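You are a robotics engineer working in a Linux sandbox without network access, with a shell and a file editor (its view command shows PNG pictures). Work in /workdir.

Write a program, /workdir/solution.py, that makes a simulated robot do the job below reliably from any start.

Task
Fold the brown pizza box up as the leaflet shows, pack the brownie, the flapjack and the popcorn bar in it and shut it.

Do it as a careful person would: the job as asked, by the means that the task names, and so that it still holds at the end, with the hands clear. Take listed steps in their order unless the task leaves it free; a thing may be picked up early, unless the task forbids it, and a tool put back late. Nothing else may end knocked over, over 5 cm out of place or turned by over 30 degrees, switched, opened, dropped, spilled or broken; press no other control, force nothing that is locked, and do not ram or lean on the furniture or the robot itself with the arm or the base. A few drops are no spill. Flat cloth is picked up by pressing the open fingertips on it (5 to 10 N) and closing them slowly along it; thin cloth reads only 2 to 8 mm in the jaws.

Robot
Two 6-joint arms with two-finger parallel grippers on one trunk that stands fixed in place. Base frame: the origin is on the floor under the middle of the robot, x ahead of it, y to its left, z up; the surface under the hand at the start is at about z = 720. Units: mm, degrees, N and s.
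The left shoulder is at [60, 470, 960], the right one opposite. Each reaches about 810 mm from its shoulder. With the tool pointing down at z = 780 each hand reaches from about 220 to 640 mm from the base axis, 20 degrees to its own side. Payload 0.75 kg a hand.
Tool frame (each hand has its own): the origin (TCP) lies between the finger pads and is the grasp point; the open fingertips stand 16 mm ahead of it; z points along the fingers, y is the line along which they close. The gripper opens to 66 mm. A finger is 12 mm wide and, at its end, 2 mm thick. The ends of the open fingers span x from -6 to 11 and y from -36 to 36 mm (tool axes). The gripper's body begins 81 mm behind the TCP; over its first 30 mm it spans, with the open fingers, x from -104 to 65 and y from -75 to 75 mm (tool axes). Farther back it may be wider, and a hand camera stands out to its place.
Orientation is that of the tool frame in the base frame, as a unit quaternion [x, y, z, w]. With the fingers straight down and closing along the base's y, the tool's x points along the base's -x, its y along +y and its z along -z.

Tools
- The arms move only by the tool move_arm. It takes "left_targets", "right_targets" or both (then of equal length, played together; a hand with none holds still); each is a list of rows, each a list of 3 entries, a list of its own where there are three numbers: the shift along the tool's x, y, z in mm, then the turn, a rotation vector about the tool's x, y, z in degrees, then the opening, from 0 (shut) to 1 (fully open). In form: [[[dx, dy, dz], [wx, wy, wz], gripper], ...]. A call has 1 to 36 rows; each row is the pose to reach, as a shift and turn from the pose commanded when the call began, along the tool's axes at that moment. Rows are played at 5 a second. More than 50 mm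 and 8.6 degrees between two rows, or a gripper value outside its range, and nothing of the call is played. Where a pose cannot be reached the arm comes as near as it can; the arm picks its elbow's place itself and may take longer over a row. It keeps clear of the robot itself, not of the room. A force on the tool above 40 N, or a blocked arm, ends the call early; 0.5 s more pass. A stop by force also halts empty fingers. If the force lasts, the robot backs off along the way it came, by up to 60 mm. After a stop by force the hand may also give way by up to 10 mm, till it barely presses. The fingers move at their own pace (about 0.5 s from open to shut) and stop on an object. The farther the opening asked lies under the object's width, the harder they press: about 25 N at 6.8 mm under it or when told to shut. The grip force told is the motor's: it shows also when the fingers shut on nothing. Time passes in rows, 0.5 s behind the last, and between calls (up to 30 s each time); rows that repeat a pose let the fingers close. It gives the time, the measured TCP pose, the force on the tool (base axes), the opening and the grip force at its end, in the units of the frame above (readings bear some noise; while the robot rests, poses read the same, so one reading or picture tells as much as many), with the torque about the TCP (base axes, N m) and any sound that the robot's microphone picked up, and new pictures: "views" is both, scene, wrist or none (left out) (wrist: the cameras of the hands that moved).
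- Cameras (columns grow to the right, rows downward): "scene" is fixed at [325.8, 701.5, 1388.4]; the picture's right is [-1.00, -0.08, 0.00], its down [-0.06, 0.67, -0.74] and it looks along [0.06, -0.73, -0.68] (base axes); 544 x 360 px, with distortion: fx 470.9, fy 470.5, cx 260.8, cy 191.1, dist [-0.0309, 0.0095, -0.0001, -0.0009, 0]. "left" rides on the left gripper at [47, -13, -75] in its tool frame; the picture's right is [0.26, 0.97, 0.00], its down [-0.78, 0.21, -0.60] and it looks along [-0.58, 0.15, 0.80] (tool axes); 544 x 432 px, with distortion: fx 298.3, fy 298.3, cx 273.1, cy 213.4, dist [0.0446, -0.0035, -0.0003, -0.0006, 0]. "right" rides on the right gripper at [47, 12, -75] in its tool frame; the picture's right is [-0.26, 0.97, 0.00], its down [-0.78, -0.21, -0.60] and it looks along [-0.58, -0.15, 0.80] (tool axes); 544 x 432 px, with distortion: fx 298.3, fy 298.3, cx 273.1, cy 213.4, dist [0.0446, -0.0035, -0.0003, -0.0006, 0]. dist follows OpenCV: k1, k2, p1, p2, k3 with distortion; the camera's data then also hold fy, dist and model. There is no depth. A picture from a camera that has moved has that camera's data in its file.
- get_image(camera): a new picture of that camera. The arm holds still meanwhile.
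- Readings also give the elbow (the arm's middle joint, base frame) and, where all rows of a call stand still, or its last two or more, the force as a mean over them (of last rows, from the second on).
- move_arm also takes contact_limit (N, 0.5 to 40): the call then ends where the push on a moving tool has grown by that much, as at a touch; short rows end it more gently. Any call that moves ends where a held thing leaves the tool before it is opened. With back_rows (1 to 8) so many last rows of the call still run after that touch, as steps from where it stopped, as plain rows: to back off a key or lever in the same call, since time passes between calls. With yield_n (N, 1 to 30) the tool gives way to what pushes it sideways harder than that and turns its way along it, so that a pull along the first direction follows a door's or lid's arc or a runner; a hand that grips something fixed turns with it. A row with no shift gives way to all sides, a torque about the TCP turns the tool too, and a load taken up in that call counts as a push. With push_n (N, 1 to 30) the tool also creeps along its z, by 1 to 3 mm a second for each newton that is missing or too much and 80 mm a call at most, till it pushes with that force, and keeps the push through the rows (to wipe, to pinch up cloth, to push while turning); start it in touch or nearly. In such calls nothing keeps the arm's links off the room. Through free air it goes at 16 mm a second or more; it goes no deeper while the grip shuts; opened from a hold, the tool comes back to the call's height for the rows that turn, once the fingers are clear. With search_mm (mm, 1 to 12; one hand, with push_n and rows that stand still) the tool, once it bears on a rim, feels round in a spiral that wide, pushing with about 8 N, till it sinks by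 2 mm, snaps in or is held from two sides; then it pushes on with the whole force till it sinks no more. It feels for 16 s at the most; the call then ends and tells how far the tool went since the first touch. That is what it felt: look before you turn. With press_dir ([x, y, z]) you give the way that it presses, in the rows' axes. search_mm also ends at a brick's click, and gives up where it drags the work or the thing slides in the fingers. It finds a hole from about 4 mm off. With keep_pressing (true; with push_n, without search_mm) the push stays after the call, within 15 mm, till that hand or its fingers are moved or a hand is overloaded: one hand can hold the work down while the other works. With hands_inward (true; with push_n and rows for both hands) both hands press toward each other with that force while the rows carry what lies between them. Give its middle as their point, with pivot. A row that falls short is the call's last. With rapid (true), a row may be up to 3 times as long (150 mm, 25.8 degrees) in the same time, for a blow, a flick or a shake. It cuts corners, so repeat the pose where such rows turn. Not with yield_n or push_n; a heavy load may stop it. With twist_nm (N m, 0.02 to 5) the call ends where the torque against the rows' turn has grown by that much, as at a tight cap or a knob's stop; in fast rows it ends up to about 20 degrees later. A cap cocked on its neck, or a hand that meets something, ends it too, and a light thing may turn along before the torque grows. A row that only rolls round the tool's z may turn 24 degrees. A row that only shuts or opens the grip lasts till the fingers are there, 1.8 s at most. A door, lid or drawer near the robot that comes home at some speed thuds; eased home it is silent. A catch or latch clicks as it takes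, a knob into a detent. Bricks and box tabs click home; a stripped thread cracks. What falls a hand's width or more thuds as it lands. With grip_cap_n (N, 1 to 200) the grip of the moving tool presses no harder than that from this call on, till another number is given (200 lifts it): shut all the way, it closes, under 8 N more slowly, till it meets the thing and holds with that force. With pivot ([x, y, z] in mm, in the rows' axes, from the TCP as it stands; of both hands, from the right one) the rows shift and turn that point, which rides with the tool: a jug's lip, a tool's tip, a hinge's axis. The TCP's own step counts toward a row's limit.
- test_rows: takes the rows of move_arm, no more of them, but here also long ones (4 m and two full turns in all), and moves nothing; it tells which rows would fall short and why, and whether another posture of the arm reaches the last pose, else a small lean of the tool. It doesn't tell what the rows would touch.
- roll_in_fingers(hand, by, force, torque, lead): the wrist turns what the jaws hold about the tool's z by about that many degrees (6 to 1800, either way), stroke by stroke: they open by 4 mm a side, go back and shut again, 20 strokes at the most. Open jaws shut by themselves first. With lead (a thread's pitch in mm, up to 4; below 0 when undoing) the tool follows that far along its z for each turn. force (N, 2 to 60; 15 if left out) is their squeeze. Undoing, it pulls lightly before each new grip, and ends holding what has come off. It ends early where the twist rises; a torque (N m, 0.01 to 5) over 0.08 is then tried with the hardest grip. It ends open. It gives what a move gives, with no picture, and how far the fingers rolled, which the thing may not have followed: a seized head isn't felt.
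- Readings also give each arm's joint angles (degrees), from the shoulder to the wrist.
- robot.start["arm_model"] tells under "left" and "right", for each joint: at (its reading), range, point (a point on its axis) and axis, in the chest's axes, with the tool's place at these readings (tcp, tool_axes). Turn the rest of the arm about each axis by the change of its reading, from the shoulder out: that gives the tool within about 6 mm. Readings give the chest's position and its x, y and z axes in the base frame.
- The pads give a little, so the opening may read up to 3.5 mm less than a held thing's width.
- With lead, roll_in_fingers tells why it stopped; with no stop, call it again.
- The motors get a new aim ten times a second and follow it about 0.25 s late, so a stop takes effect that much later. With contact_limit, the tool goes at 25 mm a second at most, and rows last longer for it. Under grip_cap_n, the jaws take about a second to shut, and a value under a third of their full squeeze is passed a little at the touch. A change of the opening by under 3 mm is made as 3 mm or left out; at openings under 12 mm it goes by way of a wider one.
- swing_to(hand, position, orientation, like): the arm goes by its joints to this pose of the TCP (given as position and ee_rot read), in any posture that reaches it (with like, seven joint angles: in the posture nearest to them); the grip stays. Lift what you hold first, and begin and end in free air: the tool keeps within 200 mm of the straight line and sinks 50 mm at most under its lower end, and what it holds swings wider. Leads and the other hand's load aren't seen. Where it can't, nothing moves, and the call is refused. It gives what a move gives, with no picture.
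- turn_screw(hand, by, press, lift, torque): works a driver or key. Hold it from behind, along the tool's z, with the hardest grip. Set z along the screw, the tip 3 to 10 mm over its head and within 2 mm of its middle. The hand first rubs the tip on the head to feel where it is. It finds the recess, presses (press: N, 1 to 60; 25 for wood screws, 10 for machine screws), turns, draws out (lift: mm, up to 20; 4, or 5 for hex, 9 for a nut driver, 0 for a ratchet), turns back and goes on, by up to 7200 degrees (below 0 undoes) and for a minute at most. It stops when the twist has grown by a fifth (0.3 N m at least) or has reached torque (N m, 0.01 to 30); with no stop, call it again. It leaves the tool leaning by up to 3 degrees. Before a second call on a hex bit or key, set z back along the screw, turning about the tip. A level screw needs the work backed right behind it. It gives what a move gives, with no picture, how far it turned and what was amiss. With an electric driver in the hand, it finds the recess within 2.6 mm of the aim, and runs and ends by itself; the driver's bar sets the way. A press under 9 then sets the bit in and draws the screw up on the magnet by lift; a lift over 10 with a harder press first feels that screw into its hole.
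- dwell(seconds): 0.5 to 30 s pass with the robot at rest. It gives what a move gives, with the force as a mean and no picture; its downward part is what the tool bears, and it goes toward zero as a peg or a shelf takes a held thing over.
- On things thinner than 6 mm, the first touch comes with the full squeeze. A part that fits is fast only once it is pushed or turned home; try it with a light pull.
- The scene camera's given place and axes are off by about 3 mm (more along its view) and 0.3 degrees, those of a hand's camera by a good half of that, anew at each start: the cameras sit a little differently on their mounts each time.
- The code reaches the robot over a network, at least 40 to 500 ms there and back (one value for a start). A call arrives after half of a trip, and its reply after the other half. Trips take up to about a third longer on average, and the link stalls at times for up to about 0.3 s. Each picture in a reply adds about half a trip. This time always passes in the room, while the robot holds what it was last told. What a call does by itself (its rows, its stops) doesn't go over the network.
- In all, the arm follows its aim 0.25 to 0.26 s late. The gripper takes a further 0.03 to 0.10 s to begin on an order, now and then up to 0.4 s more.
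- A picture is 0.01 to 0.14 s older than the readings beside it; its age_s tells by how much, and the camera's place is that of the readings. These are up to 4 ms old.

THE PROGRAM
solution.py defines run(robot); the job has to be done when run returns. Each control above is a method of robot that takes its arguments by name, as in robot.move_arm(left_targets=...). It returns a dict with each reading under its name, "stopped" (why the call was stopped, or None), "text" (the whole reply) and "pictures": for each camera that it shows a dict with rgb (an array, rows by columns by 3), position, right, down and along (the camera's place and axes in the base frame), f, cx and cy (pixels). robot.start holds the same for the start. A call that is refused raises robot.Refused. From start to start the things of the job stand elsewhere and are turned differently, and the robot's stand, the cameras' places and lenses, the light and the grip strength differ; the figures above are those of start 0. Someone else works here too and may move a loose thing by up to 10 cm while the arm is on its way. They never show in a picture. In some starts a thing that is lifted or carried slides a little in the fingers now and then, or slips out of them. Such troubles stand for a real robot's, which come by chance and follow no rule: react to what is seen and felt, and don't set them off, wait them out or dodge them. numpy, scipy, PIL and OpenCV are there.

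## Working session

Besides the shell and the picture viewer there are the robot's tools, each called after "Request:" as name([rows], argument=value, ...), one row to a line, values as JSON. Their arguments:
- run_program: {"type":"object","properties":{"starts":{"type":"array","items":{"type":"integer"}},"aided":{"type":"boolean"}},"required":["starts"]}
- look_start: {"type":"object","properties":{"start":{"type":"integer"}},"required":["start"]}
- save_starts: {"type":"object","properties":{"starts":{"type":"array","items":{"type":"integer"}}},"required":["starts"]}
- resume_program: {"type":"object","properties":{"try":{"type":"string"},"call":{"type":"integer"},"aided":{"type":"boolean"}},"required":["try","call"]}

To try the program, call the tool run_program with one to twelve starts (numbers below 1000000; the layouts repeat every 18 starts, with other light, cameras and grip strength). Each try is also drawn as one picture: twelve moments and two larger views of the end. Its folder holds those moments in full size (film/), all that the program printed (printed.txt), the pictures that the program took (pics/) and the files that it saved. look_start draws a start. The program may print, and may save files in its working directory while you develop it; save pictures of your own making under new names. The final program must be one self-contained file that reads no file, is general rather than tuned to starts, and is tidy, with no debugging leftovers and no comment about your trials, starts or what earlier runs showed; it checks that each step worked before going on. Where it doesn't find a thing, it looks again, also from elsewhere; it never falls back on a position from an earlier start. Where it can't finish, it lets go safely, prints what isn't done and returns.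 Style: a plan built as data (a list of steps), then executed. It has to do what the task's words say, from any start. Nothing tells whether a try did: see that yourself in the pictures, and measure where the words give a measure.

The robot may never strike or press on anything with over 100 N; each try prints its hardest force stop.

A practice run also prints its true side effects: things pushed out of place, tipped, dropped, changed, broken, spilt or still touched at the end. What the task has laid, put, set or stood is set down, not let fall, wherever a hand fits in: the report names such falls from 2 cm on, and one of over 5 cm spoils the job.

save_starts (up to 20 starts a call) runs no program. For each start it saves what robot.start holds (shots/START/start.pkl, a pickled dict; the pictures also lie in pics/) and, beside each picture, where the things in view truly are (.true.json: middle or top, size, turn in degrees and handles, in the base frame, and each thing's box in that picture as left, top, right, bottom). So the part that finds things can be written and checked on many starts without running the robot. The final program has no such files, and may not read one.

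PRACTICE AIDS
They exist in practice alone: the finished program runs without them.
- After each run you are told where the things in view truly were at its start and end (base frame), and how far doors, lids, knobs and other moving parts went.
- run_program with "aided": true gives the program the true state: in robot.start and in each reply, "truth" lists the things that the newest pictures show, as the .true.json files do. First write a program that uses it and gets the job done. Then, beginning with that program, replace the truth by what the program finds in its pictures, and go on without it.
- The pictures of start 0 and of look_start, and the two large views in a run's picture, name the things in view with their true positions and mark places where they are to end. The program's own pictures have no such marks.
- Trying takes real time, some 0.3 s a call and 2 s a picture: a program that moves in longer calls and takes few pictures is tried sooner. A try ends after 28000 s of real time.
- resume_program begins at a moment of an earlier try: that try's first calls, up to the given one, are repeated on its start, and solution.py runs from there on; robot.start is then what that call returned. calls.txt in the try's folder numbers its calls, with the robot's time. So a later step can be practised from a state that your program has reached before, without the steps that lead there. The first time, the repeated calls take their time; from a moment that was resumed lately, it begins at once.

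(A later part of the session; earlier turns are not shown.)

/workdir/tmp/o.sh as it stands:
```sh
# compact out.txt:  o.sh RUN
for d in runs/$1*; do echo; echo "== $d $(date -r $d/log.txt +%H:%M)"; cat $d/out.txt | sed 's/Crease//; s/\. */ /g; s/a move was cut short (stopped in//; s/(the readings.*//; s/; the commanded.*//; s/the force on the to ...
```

Request:
run_program(starts=[0,3,9,10,11,12], aided=true)

```text
start 0: the program ran to its end; ended at 657 s after 265 calls; force stops 0; side effects: none; picture: runs/024_start0/film.png
truly, at the start (base frame, mm): brown pizza box middle [369.0, -119.0, 721.0], turned -165.0 degrees; brownie middle [451.0, 268.0, 736.0], turned -119.0 degrees; brown pizza box inside top [370.0, -121.0, 723.0], turned -165.0 degrees; flapjack middle [511.0, 232.0, 736.0], turned -123.0 degrees; popcorn bar middle [571.0, 196.0, 736.0], turned -120.0 degrees; brown pizza box front wall middle [339.0, -7.0, 721.0], turned to -0.0 degrees (shut 90.0, open 0.0); brown pizza box wall top middle [331.0, 20.0, 721.0], turned to -0.0 degrees (shut 90.0, open 0.0); brown pizza box right side middle [262.0, -149.0, 721.0], turned to 0.0 degrees (shut 90.0, open 0.0); brown pizza box right front ear middle [231.0, -35.0, 721.0], turned to -0.0 degrees (shut 90.0, open 0.0); brown pizza box inner wall middle [324.0, 46.0, 721.0], turned to 0.0 degrees (shut 90.0, open 0.0); brown pizza box left side middle [477.0, -90.0, 721.0], turned to 0.0 degrees (shut 90.0, open 0.0); brown pizza box left front ear middle [445.0, 23.0, 721.0], turned to -0.0 degrees (shut 90.0, open 0.0); brown pizza box back wall middle [400.0, -231.0, 721.0], turned to -0.0 degrees (shut 90.0, open 0.0); brown pizza box right back ear middle [293.0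, -260.0, 721.0], turned to 0.0 degrees (shut 90.0, open 0.0); brown pizza box left back ear middle [507.0, -202.0, 721.0], turned to 0.0 degrees (shut 90.0, open 0.0); small baking tray middle [511.0, 232.0, 723.0], turned -121.0 degrees
truly, at the end (base frame, mm): brown pizza box middle [360.0, -70.0, 722.0], turned -171.0 degrees; brownie middle [451.0, 268.0, 736.0], turned -119.0 degrees; brown pizza box inside top [360.0, -71.0, 723.0], turned -171.0 degrees; flapjack middle [511.0, 232.0, 736.0], turned -123.0 degrees; popcorn bar middle [571.0, 196.0, 736.0], turned -120.0 degrees; brown pizza box inner wall middle [334.0, 99.0, 726.0], turned to 10.7 degrees (shut 90.0, open 0.0); brown pizza box wall top middle [338.0, 73.0, 722.0], turned to -0.2 degrees (shut 90.0, open 0.0); brown pizza box right front ear middle [287.0, 11.0, 749.0], turned to 85.7 degrees (shut 90.0, open 0.0); brown pizza box front wall middle [342.0, 45.0, 722.0], turned to -0.2 degrees (shut 90.0, open 0.0); brown pizza box left front ear middle [404.0, 30.0, 748.0], turned to 82.6 degrees (shut 90.0, open 0.0); brown pizza box right side middle [272.0, -83.0, 746.0], turned to 84.9 degrees (shut 90.0, open 0.0); brown pizza box left side middle [447.0, -56.0, 746.0], turned to 86.3 degrees (shut 90.0, open 0.0); small baking tray middle [511.0, 232.0, 723.0], turned -121.0 degrees; brown pizza box right back ear middle [313.0, -167.0, 748.0], turned to 88.2 degrees (shut 90.0, open 0.0); brown pizza box left back ear middle [433.0, -147.0, 748.0], turned to 91.4 degrees (shut 90.0, open 0.0); brown pizza box lid flap middle [411.0, -400.0, 722.0], turned to 0.0 degrees (shut 90.0, open 0.0)
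truly, parts that move: brown pizza box front wall turns from 90 (shut) to 0 (open) degrees: -0 at the start, -0.3 to 0.4 on the way, -0.2 at the end; brown pizza box wall top turns from 90 (shut) to 0 (open) degrees: -0 at the start, -1.1 to 11.7 on the way, -0.2 at the end; brown pizza box right side turns from 90 (shut) to 0 (open) degrees: 0 at the start, 0 to 150.8 on the way, 84.9 at the end; brown pizza box right front ear turns from 90 (shut) to 0 (open) degrees: -0 at the start, -44.3 to 159.2 on the way, 85.7 at the end; brown pizza box inner wall turns from 90 (shut) to 0 (open) degrees: 0 at the start, -0.4 to 33.5 on the way, 10.7 at the end; brown pizza box left side turns from 90 (shut) to 0 (open) degrees: 0 at the start, 0 to 146.3 on the way, 86.3 at the end; brown pizza box left front ear turns from 90 (shut) to 0 (open) degrees: -0 at the start, -27.9 to 156.7 on the way, 82.6 at the end; brown pizza box back wall turns from 90 (shut) to 0 (open) degrees: -0 at the start, -0.3 to 0.2 on the way, 0.1 at the end
FAILED 8

start 3: the program ran to its end; ended at 371 s after 167 calls; force stops 0; side effects: none; picture: runs/024_start3/film.png
truly, at the start (base frame, mm): brown pizza box middle [330.0, -104.0, 721.0], turned 158.0 degrees; brownie middle [428.0, 330.0, 736.0], turned -155.0 degrees; brown pizza box inside top [330.0, -106.0, 723.0], turned 158.0 degrees; flapjack middle [456.0, 265.0, 736.0], turned -159.0 degrees; popcorn bar middle [484.0, 201.0, 736.0], turned -156.0 degrees; brown pizza box front wall middle [374.0, 3.0, 721.0], turned to -0.0 degrees (shut 90.0, open 0.0); brown pizza box wall top middle [384.0, 29.0, 721.0], turned to -0.0 degrees (shut 90.0, open 0.0); brown pizza box inner wall middle [395.0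, 55.0, 721.0], turned to -0.0 degrees (shut 90.0, open 0.0); brown pizza box right front ear middle [271.0, 46.0, 721.0], turned to -0.0 degrees (shut 90.0, open 0.0); brown pizza box right side middle [227.0, -63.0, 721.0], turned to -0.0 degrees (shut 90.0, open 0.0); brown pizza box left front ear middle [477.0, -37.0, 721.0], turned to -0.0 degrees (shut 90.0, open 0.0); brown pizza box left side middle [433.0, -146.0, 721.0], turned to -0.0 degrees (shut 90.0, open 0.0); brown pizza box back wall middle [287.0, -212.0, 721.0], turned to -0.0 degrees (shut 90.0, open 0.0); small baking tray middle [456.0, 265.0, 723.0], turned -157.0 degrees; brown pizza box right back ear middle [184.0, -170.0, 721.0], turned to 0.0 degrees (shut 90.0, open 0.0); brown pizza box left back ear middle [390.0, -253.0, 721.0], turned to 0.0 degrees (shut 90.0, open 0.0)
truly, at the end (base frame, mm): brown pizza box middle [410.0, -84.0, 721.0], turned 175.0 degrees; brownie middle [428.0, 330.0, 736.0], turned -155.0 degrees; brown pizza box inside top [410.0, -86.0, 723.0], turned 175.0 degrees; flapjack middle [456.0, 265.0, 736.0], turned -159.0 degrees; popcorn bar middle [484.0, 201.0, 736.0], turned -156.0 degrees; brown pizza box left back ear middle [500.0, -204.0, 746.0], turned to -28.8 degrees (shut 90.0, open 0.0); brown pizza box left front ear middle [519.0, 21.0, 746.0], turned to -28.7 degrees (shut 90.0, open 0.0); brown pizza box left side middle [496.0, -91.0, 746.0], turned to 90.5 degrees (shut 90.0, open 0.0); brown pizza box front wall middle [420.0, 32.0, 722.0], turned to 0.0 degrees (shut 90.0, open 0.0); brown pizza box wall top middle [422.0, 59.0, 722.0], turned to -0.0 degrees (shut 90.0, open 0.0); leaflet middle [697.0, -142.0, 853.0], turned -91.0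 degrees; brown pizza box back wall middle [400.0, -200.0, 722.0], turned to 0.0 degrees (shut 90.0, open 0.0); brown pizza box left lid wing middle [491.0, -322.0, 722.0], turned to 0.1 degrees (shut 90.0, open 0.0); brown pizza box inner wall middle [424.0, 87.0, 722.0], turned to -0.0 degrees (shut 90.0, open 0.0); brown pizza box right side middle [322.0, -77.0, 746.0], turned to 86.9 degrees (shut 90.0, open 0.0); brown pizza box right front ear middle [326.0, 40.0, 746.0], turned to -12.8 degrees (shut 90.0, open 0.0)
truly, parts that move: brown pizza box front wall turns from 90 (shut) to 0 (open) degrees: -0 at the start, -0 to 0.3 on the way, 0 at the end; brown pizza box wall top turns from 90 (shut) to 0 (open) degrees: -0 at the start, -0 to -0 on the way, -0 at the end; brown pizza box inner wall turns from 90 (shut) to 0 (open) degrees: -0 at the start, -0 to -0 on the way, -0 at the end; brown pizza box right front ear turns from 90 (shut) to 0 (open) degrees: -0 at the start, -28 to 0.3 on the way, -12.8 at the end; brown pizza box right side turns from 90 (shut) to 0 (open) degrees: -0 at the start, -0 to 146.8 on the way, 86.9 at the end; brown pizza box left front ear turns from 90 (shut) to 0 (open) degrees: -0 at the start, -59.6 to -0 on the way, -28.7 at the end; brown pizza box left side turns from 90 (shut) to 0 (open) degrees: -0 at the start, -0 to 155.3 on the way, 90.5 at the end; brown pizza box back wall turns from 90 (shut) to 0 (open) degrees: -0 at the start, -0.1 to 0.1 on the way, 0 at the end
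FAILED 4

start 9: the program ran to its end; ended at 432 s after 167 calls; force stops 0; side effects: none; picture: runs/024_start9/film.png
truly, at the start (base frame, mm): brown pizza box middle [382.0, -154.0, 721.0], turned 170.0 degrees; brownie middle [358.0, 233.0, 736.0], turned -87.0 degrees; brown pizza box inside top [381.0, -156.0, 723.0], turned 170.0 degrees; flapjack middle [428.0, 234.0, 736.0], turned -91.0 degrees; popcorn bar middle [498.0, 235.0, 736.0], turned -88.0 degrees; brown pizza box right side middle [272.0, -134.0, 721.0], turned to 0.0 degrees (shut 90.0, open 0.0); brown pizza box front wall middle [403.0, -40.0, 721.0], turned to -0.0 degrees (shut 90.0, open 0.0); brown pizza box right front ear middle [294.0, -19.0, 721.0], turned to -0.0 degrees (shut 90.0, open 0.0); brown pizza box wall top middle [408.0, -13.0, 721.0], turned to -0.0 degrees (shut 90.0, open 0.0); brown pizza box inner wall middle [413.0, 14.0, 721.0], turned to 0.0 degrees (shut 90.0, open 0.0); brown pizza box back wall middle [361.0, -269.0, 721.0], turned to -0.0 degrees (shut 90.0, open 0.0); brown pizza box right back ear middle [252.0, -248.0, 721.0], turned to 0.0 degrees (shut 90.0, open 0.0); brown pizza box left side middle [491.0, -174.0, 721.0], turned to 0.0 degrees (shut 90.0, open 0.0); brown pizza box left front ear middle [512.0, -59.0, 721.0], turned to -0.0 degrees (shut 90.0, open 0.0); brown pizza box left back ear middle [470.0, -288.0, 721.0], turned to 0.0 degrees (shut 90.0, open 0.0); brown pizza box lid middle [341.0, -378.0, 721.0], turned to 0.0 degrees (shut 90.0, open 0.0)
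truly, at the end (base frame, mm): brown pizza box middle [388.0, -63.0, 721.0], turned 179.0 degrees; brownie middle [358.0, 233.0, 736.0], turned -87.0 degrees; brown pizza box inside top [388.0, -65.0, 723.0], turned 179.0 degrees; flapjack middle [428.0, 234.0, 736.0], turned -91.0 degrees; popcorn bar middle [498.0, 235.0, 736.0], turned -88.0 degrees; brown pizza box right side middle [277.0, -61.0, 722.0], turned to 0.2 degrees (shut 90.0, open 0.0); brown pizza box right front ear middle [280.0, 56.0, 722.0], turned to 0.6 degrees (shut 90.0, open 0.0); brown pizza box right back ear middle [275.0, -177.0, 722.0], turned to 0.8 degrees (shut 90.0, open 0.0); brown pizza box front wall middle [391.0, 53.0, 722.0], turned to 0.1 degrees (shut 90.0, open 0.0); brown pizza box back wall middle [386.0, -180.0, 721.0], turned to 0.0 degrees (shut 90.0, open 0.0); brown pizza box left side middle [477.0, -65.0, 746.0], turned to 85.9 degrees (shut 90.0, open 0.0); brown pizza box wall top middle [391.0, 81.0, 722.0], turned to 0.0 degrees (shut 90.0, open 0.0); brown pizza box inner wall middle [392.0, 108.0, 722.0], turned to -0.0 degrees (shut 90.0, open 0.0); brown pizza box left front ear middle [485.0, 51.0, 746.0], turned to -12.1 degrees (shut 90.0, open 0.0); brown pizza box right lid wing middle [282.0, -292.0, 722.0], turned to 0.2 degrees (shut 90.0, open 0.0); brown pizza box lid middle [384.0, -291.0, 721.0], turned to -0.0 degrees (shut 90.0, open 0.0)
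truly, parts that move: brown pizza box right side turns from 90 (shut) to 0 (open) degrees: 0 at the start, 0 to 3.9 on the way, 0.2 at the end; brown pizza box front wall turns from 90 (shut) to 0 (open) degrees: -0 at the start, -0 to 0.4 on the way, 0.1 at the end; brown pizza box right front ear turns from 90 (shut) to 0 (open) degrees: -0 at the start, -0 to 0.6 on the way, 0.6 at the end; brown pizza box wall top turns from 90 (shut) to 0 (open) degrees: -0 at the start, -0 to -0 on the way, 0 at the end; brown pizza box inner wall turns from 90 (shut) to 0 (open) degrees: 0 at the start, 0 to 0 on the way, -0 at the end; brown pizza box back wall turns from 90 (shut) to 0 (open) degrees: -0 at the start, -0.2 to 0.1 on the way, 0 at the end; brown pizza box right back ear turns from 90 (shut) to 0 (open) degrees: 0 at the start, 0 to 0.8 on the way, 0.8 at the end; brown pizza box left side turns from 90 (shut) to 0 (open) degrees: 0 at the start, 0 to 146.7 on the way, 85.9 at the end
FAILED 2

start 10: the program ran to its end; ended at 724 s after 290 calls; force stops 0; side effects: none; picture: runs/024_start10/film.png
truly, at the start (base frame, mm): brown pizza box middle [418.0, -117.0, 721.0], turned 167.0 degrees; brownie middle [455.0, 348.0, 736.0], turned -121.0 degrees; brown pizza box inside top [418.0, -118.0, 723.0], turned 167.0 degrees; flapjack middle [514.0, 310.0, 736.0], turned -125.0 degrees; popcorn bar middle [573.0, 272.0, 736.0], turned -122.0 degrees; small baking tray middle [514.0, 310.0, 723.0], turned -123.0 degrees; brown pizza box right front ear middle [337.0, 23.0, 721.0], turned to -0.0 degrees (shut 90.0, open 0.0); brown pizza box right side middle [310.0, -92.0, 721.0], turned to 0.0 degrees (shut 90.0, open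 0.0); brown pizza box front wall middle [445.0, -3.0, 721.0], turned to -0.0 degrees (shut 90.0, open 0.0); brown pizza box wall top middle [451.0, 24.0, 721.0], turned to -0.0 degrees (shut 90.0, open 0.0); brown pizza box inner wall middle [457.0, 51.0, 721.0], turned to 0.0 degrees (shut 90.0, open 0.0); brown pizza box right back ear middle [284.0, -204.0, 721.0], turned to 0.0 degrees (shut 90.0, open 0.0); brown pizza box back wall middle [392.0, -230.0, 721.0], turned to -0.0 degrees (shut 90.0, open 0.0); brown pizza box left front ear middle [553.0, -27.0, 721.0], turned to -0.0 degrees (shut 90.0, open 0.0); brown pizza box left side middle [527.0, -142.0, 721.0], turned to 0.0 degrees (shut 90.0, open 0.0); brown pizza box left back ear middle [501.0, -254.0, 721.0], turned to 0.0 degrees (shut 90.0, open 0.0)
truly, at the end (base frame, mm): brown pizza box middle [366.0, -39.0, 722.0], turned -177.0 degrees; brownie middle [455.0, 348.0, 736.0], turned -121.0 degrees; brown pizza box inside top [366.0, -41.0, 723.0], turned -177.0 degrees; flapjack middle [514.0, 310.0, 736.0], turned -125.0 degrees; popcorn bar middle [573.0, 272.0, 736.0], turned -122.0 degrees; brown pizza box inner wall middle [358.0, 132.0, 722.0], turned to -0.5 degrees (shut 90.0, open 0.0); brown pizza box wall top middle [359.0, 105.0, 722.0], turned to 1.4 degrees (shut 90.0, open 0.0); brown pizza box left front ear middle [422.0, 54.0, 749.0], turned to 84.4 degrees (shut 90.0, open 0.0); brown pizza box front wall middle [360.0, 77.0, 722.0], turned to -0.1 degrees (shut 90.0, open 0.0); brown pizza box right front ear middle [303.0, 48.0, 748.0], turned to 86.5 degrees (shut 90.0, open 0.0); brown pizza box left side middle [455.0, -35.0, 746.0], turned to 83.9 degrees (shut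 90.0, open 0.0); brown pizza box right side middle [278.0, -44.0, 746.0], turned to 86.8 degrees (shut 90.0, open 0.0); small baking tray middle [514.0, 310.0, 723.0], turned -123.0 degrees; brown pizza box left back ear middle [432.0, -124.0, 749.0], turned to 92.1 degrees (shut 90.0, open 0.0); brown pizza box right back ear middle [310.0, -129.0, 747.0], turned to 92.6 degrees (shut 90.0, open 0.0); brown pizza box back wall middle [372.0, -156.0, 721.0], turned to 0.0 degrees (shut 90.0, open 0.0)
truly, parts that move: brown pizza box right front ear turns from 90 (shut) to 0 (open) degrees: -0 at the start, -30.2 to 148 on the way, 86.5 at the end; brown pizza box right side turns from 90 (shut) to 0 (open) degrees: 0 at the start, 0 to 147.3 on the way, 86.8 at the end; brown pizza box front wall turns from 90 (shut) to 0 (open) degrees: -0 at the start, -0.1 to 0.4 on the way, -0.1 at the end; brown pizza box wall top turns from 90 (shut) to 0 (open) degrees: -0 at the start, -0.1 to 3.1 on the way, 1.4 at the end; brown pizza box inner wall turns from 90 (shut) to 0 (open) degrees: 0 at the start, -0.9 to 1.8 on the way, -0.5 at the end; brown pizza box right back ear turns from 90 (shut) to 0 (open) degrees: 0 at the start, -30.2 to 172 on the way, 92.6 at the end; brown pizza box back wall turns from 90 (shut) to 0 (open) degrees: -0 at the start, -0.3 to 0.2 on the way, 0 at the end; brown pizza box left front ear turns from 90 (shut) to 0 (open) degrees: -0 at the start, -27.9 to 162.8 on the way, 84.4 at the end
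FAILED 8

start 11: the program ran to its end; ended at 327 s after 167 calls; force stops 0; side effects: none; picture: runs/024_start11/film.png
truly, at the start (base frame, mm): brown pizza box middle [345.0, -84.0, 721.0], turned 170.0 degrees; brownie middle [389.0, 250.0, 736.0], turned -56.0 degrees; brown pizza box inside top [345.0, -86.0, 723.0], turned 170.0 degrees; flapjack middle [449.0, 287.0, 736.0], turned -60.0 degrees; popcorn bar middle [508.0, 325.0, 736.0], turned -57.0 degrees; small baking tray middle [449.0, 287.0, 723.0], turned -58.0 degrees; brown pizza box front wall middle [365.0, 30.0, 721.0], turned to -0.0 degrees (shut 90.0, open 0.0); brown pizza box wall top middle [370.0, 58.0, 721.0], turned to -0.0 degrees (shut 90.0, open 0.0); brown pizza box inner wall middle [374.0, 85.0, 721.0], turned to 0.0 degrees (shut 90.0, open 0.0); brown pizza box left front ear middle [475.0, 13.0, 721.0], turned to -0.0 degrees (shut 90.0, open 0.0); brown pizza box right side middle [236.0, -66.0, 721.0], turned to 0.0 degrees (shut 90.0, open 0.0); brown pizza box left side middle [455.0, -103.0, 721.0], turned to 0.0 degrees (shut 90.0, open 0.0); brown pizza box back wall middle [326.0, -199.0, 721.0], turned to -0.0 degrees (shut 90.0, open 0.0); brown pizza box right back ear middle [216.0, -180.0, 721.0], turned to 0.0 degrees (shut 90.0, open 0.0); brown pizza box left back ear middle [435.0, -217.0, 721.0], turned to 0.0 degrees (shut 90.0, open 0.0); leaflet middle [704.0, -103.0, 853.0], turned -92.0 degrees
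truly, at the end (base frame, mm): brown pizza box middle [407.0, -64.0, 721.0], turned 175.0 degrees; brownie middle [389.0, 250.0, 736.0], turned -56.0 degrees; brown pizza box inside top [407.0, -65.0, 723.0], turned 175.0 degrees; flapjack middle [449.0, 287.0, 736.0], turned -60.0 degrees; popcorn bar middle [508.0, 325.0, 736.0], turned -57.0 degrees; brown pizza box left back ear middle [501.0, -181.0, 747.0], turned to -39.2 degrees (shut 90.0, open 0.0); brown pizza box left front ear middle [520.0, 38.0, 747.0], turned to -39.0 degrees (shut 90.0, open 0.0); brown pizza box left side middle [492.0, -71.0, 746.0], turned to 92.6 degrees (shut 90.0, open 0.0); brown pizza box front wall middle [417.0, 52.0, 722.0], turned to 0.1 degrees (shut 90.0, open 0.0); brown pizza box wall top middle [419.0, 80.0, 722.0], turned to -0.0 degrees (shut 90.0, open 0.0); brown pizza box back wall middle [398.0, -180.0, 722.0], turned to 0.0 degrees (shut 90.0, open 0.0); leaflet middle [704.0, -103.0, 853.0], turned -92.0 degrees; brown pizza box left lid wing middle [489.0, -302.0, 722.0], turned to 0.3 degrees (shut 90.0, open 0.0); brown pizza box inner wall middle [421.0, 107.0, 722.0], turned to -0.0 degrees (shut 90.0, open 0.0); brown pizza box right side middle [320.0, -57.0, 746.0], turned to 89.1 degrees (shut 90.0, open 0.0); brown pizza box right front ear middle [319.0, 59.0, 746.0], turned to -22.0 degrees (shut 90.0, open 0.0)
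truly, parts that move: brown pizza box front wall turns from 90 (shut) to 0 (open) degrees: -0 at the start, -0 to 0.6 on the way, 0.1 at the end; brown pizza box wall top turns from 90 (shut) to 0 (open) degrees: -0 at the start, -0 to -0 on the way, -0 at the end; brown pizza box inner wall turns from 90 (shut) to 0 (open) degrees: 0 at the start, 0 to 0 on the way, -0 at the end; brown pizza box left front ear turns from 90 (shut) to 0 (open) degrees: -0 at the start, -72.9 to 0.1 on the way, -39 at the end; brown pizza box right side turns from 90 (shut) to 0 (open) degrees: 0 at the start, 0 to 151.2 on the way, 89.1 at the end; brown pizza box left side turns from 90 (shut) to 0 (open) degrees: 0 at the start, 0 to 159.2 on the way, 92.6 at the end; brown pizza box back wall turns from 90 (shut) to 0 (open) degrees: -0 at the start, -0.1 to 0.2 on the way, 0 at the end; brown pizza box right back ear turns from 90 (shut) to 0 (open) degrees: 0 at the start, -45.9 to 0.3 on the way, -22 at the end
FAILED 4

start 12: the program ran to its end; ended at 233 s after 92 calls; force stops 0; side effects: none; picture: runs/024_start12/film.png
truly, at the start (base frame, mm): brown pizza box middle [366.0, -72.0, 721.0], turned -162.0 degrees; brownie middle [421.0, 251.0, 736.0], turned 42.0 degrees; brown pizza box inside top [366.0, -74.0, 723.0], turned -162.0 degrees; flapjack middle [376.0, 305.0, 736.0], turned 38.0 degrees; popcorn bar middle [332.0, 358.0, 736.0], turned 41.0 degrees; small baking tray middle [376.0, 305.0, 723.0], turned 40.0 degrees; brown pizza box front wall middle [330.0, 39.0, 721.0], turned to -0.0 degrees (shut 90.0, open 0.0); brown pizza box wall top middle [322.0, 65.0, 721.0], turned to -0.0 degrees (shut 90.0, open 0.0);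 brown pizza box inner wall middle [313.0, 91.0, 721.0], turned to 0.0 degrees (shut 90.0, open 0.0); brown pizza box left side middle [472.0, -38.0, 721.0], turned to 0.0 degrees (shut 90.0, open 0.0); brown pizza box right side middle [260.0, -106.0, 721.0], turned to 0.0 degrees (shut 90.0, open 0.0); brown pizza box left front ear middle [435.0, 74.0, 721.0], turned to -0.0 degrees (shut 90.0, open 0.0); brown pizza box right front ear middle [224.0, 6.0, 721.0], turned to -0.0 degrees (shut 90.0, open 0.0); brown pizza box back wall middle [402.0, -183.0, 721.0], turned to -0.0 degrees (shut 90.0, open 0.0); brown pizza box left back ear middle [507.0, -148.0, 721.0], turned to 0.0 degrees (shut 90.0, open 0.0); brown pizza box right back ear middle [296.0, -216.0, 721.0], turned to 0.0 degrees (shut 90.0, open 0.0)
truly, at the end (base frame, mm): brown pizza box middle [346.0, -75.0, 722.0], turned -161.0 degrees; brownie middle [421.0, 251.0, 736.0], turned 42.0 degrees; brown pizza box inside top [346.0, -77.0, 723.0], turned -161.0 degrees; flapjack middle [376.0, 305.0, 736.0], turned 38.0 degrees; popcorn bar middle [332.0, 358.0, 736.0], turned 41.0 degrees; brown pizza box left side middle [450.0, -38.0, 724.0], turned to 5.1 degrees (shut 90.0, open 0.0); brown pizza box left back ear middle [489.0, -147.0, 724.0], turned to 0.1 degrees (shut 90.0, open 0.0); brown pizza box back wall middle [384.0, -185.0, 722.0], turned to -0.0 degrees (shut 90.0, open 0.0); brown pizza box left front ear middle [411.0, 72.0, 724.0], turned to 0.1 degrees (shut 90.0, open 0.0); brown pizza box front wall middle [307.0, 34.0, 722.0], turned to 0.2 degrees (shut 90.0, open 0.0); brown pizza box left lid wing middle [518.0, -259.0, 722.0], turned to 0.2 degrees (shut 90.0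, open 0.0); brown pizza box wall top middle [298.0, 61.0, 722.0], turned to -0.0 degrees (shut 90.0, open 0.0); leaflet middle [693.0, -146.0, 853.0], turned -80.0 degrees; brown pizza box lid middle [421.0, -290.0, 721.0], turned to 0.0 degrees (shut 90.0, open 0.0); brown pizza box right side middle [241.0, -112.0, 722.0], turned to 0.4 degrees (shut 90.0, open 0.0); small baking tray middle [376.0, 305.0, 723.0], turned 40.0 degrees
truly, parts that move: brown pizza box front wall turns from 90 (shut) to 0 (open) degrees: -0 at the start, -0 to 0.3 on the way, 0.2 at the end; brown pizza box wall top turns from 90 (shut) to 0 (open) degrees: -0 at the start, -0 to -0 on the way, -0 at the end; brown pizza box inner wall turns from 90 (shut) to 0 (open) degrees: 0 at the start, 0 to 0 on the way, -0 at the end; brown pizza box left side turns from 90 (shut) to 0 (open) degrees: 0 at the start, 0 to 6.6 on the way, 5.1 at the end; brown pizza box right side turns from 90 (shut) to 0 (open) degrees: 0 at the start, 0 to 0.4 on the way, 0.4 at the end; brown pizza box left front ear turns from 90 (shut) to 0 (open) degrees: -0 at the start, -0 to 0.2 on the way, 0.1 at the end; brown pizza box right front ear turns from 90 (shut) to 0 (open) degrees: -0 at the start, -0 to 0.1 on the way, 0.1 at the end; brown pizza box back wall turns from 90 (shut) to 0 (open) degrees: -0 at the start, -0 to 0.1 on the way, -0 at the end
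FAILED 0
```

```bash
cd /workdir; bash tmp/o.sh 024 | cut -c1-420
```

```text
== runs/024_start0 12:53

 0 t37|16 o0 12t2 0 |26 FS=4 o0t2 0 |35 FS=13 o0t1 5 |
 1 t114|44 Side FS=86 FFE=-12 FBE=-12 |
 2 t152|59 o0 12t2 0 |70 o0 12t2 0 |79 NS=10 o0t1 5 |88 Carry [405 -70 182 ] |88 |95 |105 ! a move was cut short (None)|
 3 t304|117 Side NS=89 NFE=-21 NBE=-21 |
 4 t351|133 Ear FBE=93 |
 5 t379|146 Ear NS=85 NBE=90 |
 6 t404|159 Ear FFE=84 |
 7 t432|172 Ear NFE=86 |
 8 t466|185 Carry FS=87 [345 -30 188 ] |185 FS=87 o0 12t2 0 |192 o0 12t2 0 |202 o0 12t2 0 |211 o0 12t1 5 |220 o0 12t2 6 |229 o0t2 0 |238 o0t2 0 |247 inner=6 o0t1 5 |256 inner=11 o0 12t2 6 |FAILED 8|
== runs/024_start10 12:56

 0 t35|16 o0 12t2 0 |26 FS=5 o0 12t2 0 |35 FS=9 o0 12t1 5 |44 FS=20 |
 1 t123|53 Side FFE=-12 FS=86 FBE=-12 |
 2 t166|68 o0 12t2 0 |79 o0 12t2 0 |88 o0t1 5 |97 NS=9 o0 12t2 6 |106 NS=23 |
 3 t287|115 Side NFE=-14 NS=87 NBE=-14 |
 4 t326|130 Carry [375 -50 182 ] |130 Ear |137 Ear FS=84 FBE=93 |
 5 t385|151 Ear NS=85 NBE=94 |
 6 t417|165 Ear FFE=87 |
 7 t444|178 Ear NFE=76 |192 Ear NFE=87 |
 8 t511|207 NS=87 o0t2 0 |218 o0 12t2 0 |227 o0 12t1 5 |236 o0 12t2 6 |245 o0t2 0 |254 o0 12t2 0 |263 o0t1 5 |272 o0t2 6 |281 FFE=84 o0 12t2 0 |FAILED 8|
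== runs/024_start11 12:45

 0 t36|16 FS=4 o0t2 0 |26 o0 12t2 0 |35 FS=12 o0t1 5 |
 1 t102|44 Side FFE=-39 FS=93 FBE=-39 |
 2 t146|60 Carry [405 -70 176 ] |60 o0t2 0 |66 NS=3 o0 12t2 0 |76 NS=17 o0t2 0 |
 3 t211|85 Side NS=89 NBE=-22 NFE=-22 |
 4 t255|101 ! the left arm does not reach|112 ! the left arm does not reach|123 ! the left arm does not reach|134 ! the left arm does not reach|145 ! the left arm does not reach|156 ! the left arm does not reach|FAILED 4|
== runs/024_start12 12:43

 0 t37|16 Drag [330 -90 198 ] |16 o0 12t2 0 |24 o0 12t2 0 |33 FS=2 o0 12t2 0 |42 Drag [330 -90 197 9] |42 o0 12t1 5 |49 FS=4 o0t1 5 |58 o0 12t2 6 |67 Drag [330 -90 198 8] |67 o0t2 0 |74 o0t2 0 |83 o0t2 0 |FAILED 0|
== runs/024_start3 12:46

 0 t39|16 o0t2 0 |26 o0 12t2 0 |35 FS=11 o0t1 5 |44 FS=22 |
 1 t133|53 Side FFE=-29 FS=91 FBE=-29 |
 2 t177|68 Carry [405 -90 176 ] |68 o0 12t2 0 |74 NS=16 o0 12t2 0 |
 3 t232|85 Side NFE=-13 NS=87 NBE=-13 |
 4 t280|101 ! the left arm does not reach|112 ! the left arm does not reach|123 ! the left arm does not reach|134 ! the left arm does not reach|145 ! the left arm does not reach|156 ! the left arm does not reach|FAILED 4|
== runs/024_start9 12:48

 0 t36|16 o0t2 0 |26 o0 12t2 0 |35 o0t1 5 |44 o0 12t2 6 |53 FS=5 o0t2 0 |62 FS=15 o0 12t2 0 |
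 1 t174|71 Side FS=86 FFE=-12 FBE=-12 |
 2 t218|86 o0t2 0 |97 o0 12t2 0 |106 o0t1 5 |115 o0 12t2 6 |124 o0 12t2 0 |133 o0 12t2 0 |142 Carry [405 -70 176 ] |142 o0t1 5 |148 o0 12t1 5 |158 o0 12t2 6 |FAILED 2|
```

```bash
cd /workdir && cat > tmp/cr.py <<'EOF'
import sys,re,glob
for d in sorted(glob.glob(f'runs/{sys.argv[1]}*')):
    L=[l for l in open(d+'/log.txt')]; print('==',d)
    for i,l in enumerate(L):
        if re.search(r' s(0|2|8|1[012]) mov z.*[lr]9:',l):
            o=[l.split()[0],l.split()[2],re.search(r'([lr])9:',l)[1]]
            for k in L[i:i+3]:
                z=re.search(r'z\[(.*?)\]',k); e=re.search(r'e\[(.*?)\]',k); F=re.search(r'F\[(.*?)\]',k); g=re.search(r' T(\S+) g(\S+)',k)
                if e: o.append(f"| z{z[1] if z else ''} "+(f"e{','.join('%.0f'%float(x) for x in e[1].split())} " if k is not l else '')+f"F{F[1].split()[2][:-1]} "+(f"T{g[1]}" if k is l else f"T{g[1]} g{g[2]}"))
            r=[k for k in L[i:i+14] if k.startswith('== ')]
            print(re.sub(' +',' ',' '.join(o)+' => '+(re.sub(r'.*\] ','',r[0].strip()) if r else '')))
EOF
python3 tmp/cr.py 024 | cut -c1-150
```

```text
== runs/024_start0
21 s0 r | z0.2 2.2 F18 T-0.73 | z2.7 2.5 e-0,-0,-0 F9 T-0.47 g59.1/7.0 | z3.8 3.8 e6,10,-15 F-3 T-0.03 g0.0/19.6 => o0.12t2.0
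30 s0 r | z0.1 2.4 F18 T-0.24 | z2.9 2.8 e0,-1,-0 F9 T-0.47 g61.2/7.1 | z5.3 5.3 e12,1,-14 F-0 T-0.04 g0.0/19.0 => FS=4 o0t2.0
39 s0 r | z3.1 0.9 F18 T0.48 | z3.4 4.1 e-0,0,1 F8 T0.51 g61.8/5.4 | z e2,4,-1 F10 T0.43 g46.2/11.5 => FS=13 o0t1.5
65 s2 r | z3.2 0.8 F20 T0.50 | z3. 3.2 e0,2,0 F18 T0.67 g59.1/4.7 | z e9,-1,-10 F4 T0.08 g0.0/3.7 => o0.12t2.0
74 s2 r | z0.2 2.8 F17 T-0.49 | z3.1 3.1 e-1,-2,0 F16 T-0.68 g63.0/7.0 | z e7,-2,-9 F4 T-0.13 g12.0/0.1 => o0.12t2.0
83 s2 r | z1.5 2.8 F23 T-0.53 | z3.9 2.9 e0,2,0 F25 T-0.85 g59.1/6.2 | z e-3,1,-8 F9 T-0.17 g27.0/0.0 => NS=10 o0t1.5
100 s2 r | z 3. -0. F16 T-0.03 | z2.9 2.3 e2,0,-0 F18 T0.61 g60.3/5.9 | z e-3,-3,0 F16 T0.23 g53.7/0.0 => == 95-105 Crease [420. -69. 182.]
109 s2 r | z 2.7 -0. F14 T0.45 | z2.8 2.3 e0,-1,-0 F14 T0.61 g62.4/4.5 | z3.3 2.6 e18,-2,-12 F-1 T-0.00 g59.1/0.0 => == 105 ! a move was cut short (No
197 s8 l | z 1. -1.4 F16 T0.52 | z1.2 1.8 e-1,-0,-1 F17 T0.65 g64.2/3.7 | z e-1,-5,-9 F4 T0.18 g29.4/0.0 => o0.12t2.0
206 s8 l | z 1.1 -1. F16 T0.68 | z1. 1.5 e-1,-2,-2 F16 T0.53 g62.4/4.7 | z e-1,-5,-10 F3 T0.05 g8.7/0.1 => o0.12t2.0
215 s8 l | z 1.1 -0.4 F20 T0.68 | z1. 2.2 e0,-1,-2 F19 T0.65 g60.6/6.9 | z e-1,-6,-11 F3 T0.06 g8.4/0.0 => o0.12t1.5
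224 s8 l | z 1.2 -1.6 F17 T0.43 | z1. 1. e-0,-3,-2 F15 T0.54 g61.5/4.0 | z e-4,-7,-8 F5 T0.12 g29.7/0.0 => o0.12t2.6
233 s8 l | z 1.1 -1.5 F15 T0.59 | z0.9 1.5 e1,0,-2 F16 T0.53 g64.8/5.0 | z e-0,1,-8 F6 T0.11 g32.4/0.1 => o0t2.0
242 s8 l | z 1. -1.6 F11 T0.53 | z1.1 1. e-0,-0,-2 F13 T0.52 g63.9/6.5 | z e-1,0,-10 F3 T0.13 g21.3/0.1 => o0t2.0
251 s8 l | z 1. -0.5 F16 T0.51 | z1. 1.9 e1,-1,-2 F16 T0.60 g60.9/6.9 | z e-2,-1,-4 F10 T0.26 g43.8/10.8 => inner=6 o0t1.5
260 s8 l | z 1.1 -1.8 F15 T-0.45 | z1. 1.1 e0,-3,-2 F15 T0.48 g60.0/4.1 | z e-3,-6,-4 F11 T0.28 g43.8/11.3 => inner=11 o0.12t2.6
== runs/024_start10
21 s0 r | z1. 3.1 F19 T-0.74 | z3.5 3.2 e-2,-2,1 F11 T-0.54 g57.5/3.9 | z4.5 4.5 e1,11,-14 F1 T-0.02 g0.0/24.0 => o0.12t2.0
30 s0 r | z1.2 3.6 F23 T0.57 | z3.9 3.8 e-2,2,1 F13 T-0.69 g60.8/5.1 | z e3,8,-10 F2 T-0.03 g12.7/0.0 => FS=5 o0.12t2.0
39 s0 r | z2.8 4.1 F19 T-0.56 | z5.3 4.5 e-1,-2,2 F9 T-0.50 g57.0/8.0 | z e-1,2,-4 F5 T-0.03 g30.5/0.1 => FS=9 o0.12t1.5
48 s0 r | z2.5 4.7 F17 T-0.15 | z4.7 4.7 e-3,-3,2 F10 T-0.47 g56.4/4.3 | z e-3,-1,2 F10 T-0.32 g49.4/4.4 => FS=20
74 s2 r | z3.9 1.3 F18 T0.50 | z4.2 3.9 e0,-2,1 F18 T0.67 g60.2/7.8 | z6.3 6.3 e7,4,-13 F3 T0.04 g0.0/2.9 => o0.12t2.0
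83 s2 r | z3.9 1.6 F19 T0.74 | z3.9 3.8 e1,-1,1 F17 T0.65 g59.1/5.8 | z6.5 6.5 e9,2,-13 F3 T0.07 g0.0/16.6 => o0.12t2.0
92 s2 r | z3.7 2.1 F23 T0.80 | z4. 4.7 e0,1,1 F22 T0.77 g60.5/11.5 | z4.7 4.7 e-4,4,-14 F5 T0.11 g0.0/0.0 => o0t1.5
101 s2 r | z3.9 0.9 F22 T-0.15 | z3.8 2.9 e1,-2,1 F21 T0.81 g61.8/7.4 | z e-2,-4,-7 F10 T0.11 g26.7/0.1 => NS=9 o0.12t2.6
110 s2 r | z3.8 1.2 F17 T0.40 | z3.7 3.7 e0,-3,1 F18 T0.62 g61.3/5.5 | z e-1,-5,2 F19 T0.38 g54.0/3.8 => NS=23
213 s8 l | z-0.9 1.4 F18 T-0.63 | z1.6 1.3 e2,-1,-2 F16 T-0.66 g62.1/7.7 | z e0,-0,-12 F0 T0.08 g12.4/0.0 => NS=87 o0t2.0
222 s8 l | z 1.3 -1. F15 T0.59 | z1.3 1.5 e-2,-1,-2 F15 T0.48 g62.9/8.1 | z e-5,-5,-11 F4 T0.14 g20.2/0.0 => o0.12t2.0
231 s8 l | z-0.9 1.1 F17 T-0.38 | z2.2 1.2 e0,-0,-2 F19 T-0.63 g62.4/6.7 | z e-2,-4,-10 F4 T-0.20 g23.2/0.1 => o0.12t1.5
240 s8 l | z-1.6 1.3 F17 T-0.55 | z1.1 1. e0,0,-2 F17 T-0.60 g62.4/6.9 | z e-0,-3,-9 F5 T-0.12 g27.5/0.1 => o0.12t2.6
249 s8 l | z-1.1 1.3 F14 T-0.47 | z1.5 1.4 e-3,1,-2 F14 T-0.51 g65.1/6.7 | z e-0,2,-8 F5 T-0.12 g30.2/0.2 => o0t2.0
258 s8 l | z-1.1 1.2 F13 T-0.28 | z1.7 1.2 e-1,0,-2 F16 T-0.52 g63.2/5.2 | z e-2,-4,-10 F3 T0.04 g19.2/0.1 => o0.12t2.0
267 s8 l | z 1. -0.9 F17 T0.45 | z1.1 1.5 e-0,-1,-2 F13 T0.55 g63.2/5.8 | z e2,0,-10 F4 T0.13 g19.7/0.1 => o0t1.5
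276 s8 l | z 1. -1.9 F15 T0.53 | z1. 0.7 e1,-2,-2 F15 T0.54 g61.3/6.3 | z e-1,2,-8 F7 T0.13 g33.2/0.1 => o0t2.6
285 s8 l | z 1. -1.3 F13 T0.43 | z1.1 1.8 e-2,-1,-2 F16 T0.55 g63.7/4.3 | z e-3,-3,-10 F4 T0.13 g26.2/0.1 => FFE=84 o0.12t2.0
== runs/024_start11
21 s0 r | z1.5 3.4 F18 T-0.73 | z4. 3.7 e-1,-2,1 F10 T-0.48 g58.1/4.8 | z5.3 5.3 e8,6,-14 F2 T-0.03 g0.0/0.0 => FS=4 o0t2.0
30 s0 r | z1.4 3.9 F18 T-0.47 | z3.5 3.7 e-0,-1,1 F11 T-0.37 g59.3/5.6 | z e-6,12,-10 F2 T-0.07 g3.4/0.0 => o0.12t2.0
39 s0 r | z2.4 4. F18 T-0.46 | z4.7 4.2 e-0,-2,1 F9 T-0.43 g58.0/5.2 | z e-1,2,-0 F9 T-0.41 g45.7/10.5 => FS=12 o0t1.5
71 s2 r | z4. 1.4 F19 T0.68 | z4.1 3.8 e0,-1,1 F19 T0.75 g60.0/6.4 | z5. 5. e6,4,-14 F3 T-0.03 g0.0/17.9 => NS=3 o0.12t2.0
80 s2 r | z3.9 1.3 F18 T0.62 | z4.1 3.9 e-1,-3,1 F16 T0.65 g61.7/6.2 | z e3,-5,-1 F17 T0.30 g47.3/5.7 => NS=17 o0t2.0
== runs/024_start12
28 s0 r | z1.1 3.6 F21 T0.56 | z3.6 3.3 e-2,3,1 F8 T-0.50 g57.8/5.2 | z4.4 4.4 e6,9,-15 F-2 T0.01 g0.0/10.2 => o0.12t2.0
37 s0 r | z1.6 4. F20 T0.63 | z4.2 4. e-0,0,1 F10 T-0.56 g59.1/6.3 | z5.6 5.6 e9,9,-14 F-1 T-0.03 g0.0/12.6 => FS=2 o0.12t2.0
53 s0 r | z1.9 3.3 F19 T-0.48 | z4. 3.7 e-1,0,1 F10 T-0.61 g56.8/5.8 | z6.2 6.2 e10,2,-13 F-1 T0.02 g0.0/0.0 => FS=4 o0t1.5
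62 s0 r | z1.9 3.9 F18 T-0.32 | z3.8 3.9 e-3,-2,1 F10 T-0.47 g56.4/5.5 | z5.8 5.8 e4,5,-13 F-3 T-0.00 g0.0/17.4 => o0.12t2.6
78 s0 r | z2.4 3.7 F17 T-0.73 | z4.5 3.9 e0,-0,1 F10 T-0.45 g57.4/5.1 | z5.1 5.1 e14,4,-14 F2 T-0.00 g0.0/0.1 => o0t2.0
87 s0 r | z1.9 4.1 F21 T0.40 | z4.3 4.1 e-1,1,1 F12 T-0.55 g59.4/6.4 | z e9,4,-10 F-0 T0.03 g6.3/0.2 => o0t2.0
== runs/024_start3
21 s0 r | z0.4 2.8 F20 T-0.55 | z2.9 3. e1,0,0 F9 T-0.49 g59.8/6.6 | z e8,2,-11 F9 T-0.01 g11.4/0.0 => o0t2.0
30 s0 r | z1.3 3.3 F18 T-0.60 | z3.4 3.4 e0,-0,1 F10 T-0.44 g57.9/6.4 | z5.5 5.5 e-2,10,-14 F5 T-0.06 g0.0/0.0 => o0.12t2.0
39 s0 r | z1.8 3.6 F21 T-0.73 | z4.1 3.9 e0,1,1 F10 T-0.49 g59.5/5.9 | z e4,1,-5 F9 T-0.09 g31.5/0.2 => FS=11 o0t1.5
48 s0 r | z1.3 4.1 F19 T0.34 | z3.2 3.9 e-2,-2,1 F9 T-0.44 g57.2/7.0 | z e-3,-1,2 F20 T-0.46 g50.2/5.9 => FS=22
80 s2 r | z4.1 1.6 F21 T0.73 | z4. 3.7 e0,-1,1 F18 T0.72 g60.7/3.8 | z e-2,-1,-4 F12 T0.10 g36.5/0.0 => NS=16 o0.12t2.0
== runs/024_start9
21 s0 r | z-0.7 1.7 F18 T0.04 | z1.5 1.9 e-1,2,-1 F10 T-0.64 g59.4/5.5 | z2.9 2.9 e8,5,-16 F-2 T-0.02 g0.0/17.0 => o0t2.0
30 s0 r | z0. 2.4 F17 T-0.16 | z2.5 2.6 e1,3,-0 F10 T-0.48 g59.8/5.4 | z3.8 3.8 e2,16,-15 F-1 T-0.01 g0.0/1.0 => o0.12t2.0
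39 s0 r | z0.5 2.6 F19 T-0.98 | z3.1 2.8 e-1,1,-0 F10 T-0.63 g60.3/5.9 | z4.4 4.4 e8,7,-15 F1 T-0.06 g0.0/16.6 => o0t1.5
48 s0 r | z0.2 2.8 F18 T0.30 | z2.3 2.9 e-2,2,0 F11 T-0.56 g58.6/5.5 | z3.5 3.5 e2,13,-16 F2 T0.02 g0.0/10.8 => o0.12t2.6
57 s0 r | z0.4 2.7 F19 T-0.84 | z2.8 3.1 e1,0,0 F9 T-0.63 g60.5/5.2 | z4. 4. e12,4,-15 F2 T-0.04 g0.0/16.6 => FS=5 o0t2.0
66 s0 r | z0.8 3. F17 T-0.23 | z3.4 3.3 e-2,-1,0 F8 T-0.53 g58.2/5.3 | z e-4,2,-2 F8 T-0.40 g45.9/10.7 => FS=15 o0.12t2.0
92 s2 r | z 2. -0.1 F18 T0.51 | z1.9 1.9 e1,-0,-1 F18 T0.67 g59.1/3.4 | z5.8 5.8 e-0,3,-13 F4 T0.16 g0.0/0.2 => o0t2.0
101 s2 r | z 2.1 -0.4 F17 T0.44 | z2.1 2.2 e-0,-0,-1 F16 T0.62 g61.0/4.4 | z7.1 7.1 e11,0,-12 F3 T0.15 g0.0/16.7 => o0.12t2.0
110 s2 r | z 1.7 -0.1 F18 T0.39 | z1.9 2.1 e-6,-2,-1 F15 T0.29 g46.0/0.8 | z5.2 5.2 e-3,2,-14 F4 T0.17 g0.0/16.6 => o0t1.5
119 s2 r | z 1.7 -1.4 F20 T0.64 | z1.8 0.9 e-0,2,-1 F19 T0.65 g60.8/6.4 | z5.7 5.7 e10,2,-14 F3 T0.17 g0.0/6.9 => o0.12t2.6
128 s2 r | z 1.7 -0.8 F14 T0.43 | z1.6 1.4 e0,1,-1 F16 T0.65 g60.2/4.7 | z7.2 7.2 e9,2,-12 F4 T0.17 g0.0/4.9 => o0.12t2.0
137 s2 r | z 1.4 -0.8 F14 T0.49 | z1.7 1.6 e1,-0,-1 F12 T0.53 g60.5/5.7 | z6.9 6.9 e11,2,-13 F3 T0.21 g0.0/0.3 => o0.12t2.0
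153 s2 r | z 1.3 -0.5 F17 T0.52 | z1.5 2. e0,2,-1 F16 T0.62 g59.7/5.4 | z4.9 4.9 e13,0,-15 F4 T0.17 g0.0/17.1 => o0.12t1.5
162 s2 r | z 1.2 -1.9 F17 T0.49 | z1.4 1. e1,1,-1 F17 T0.61 g60.5/5.0 | z4.4 4.4 e12,-0,-15 F4 T0.13 g0.0/16.8 => o0.12t2.6
```

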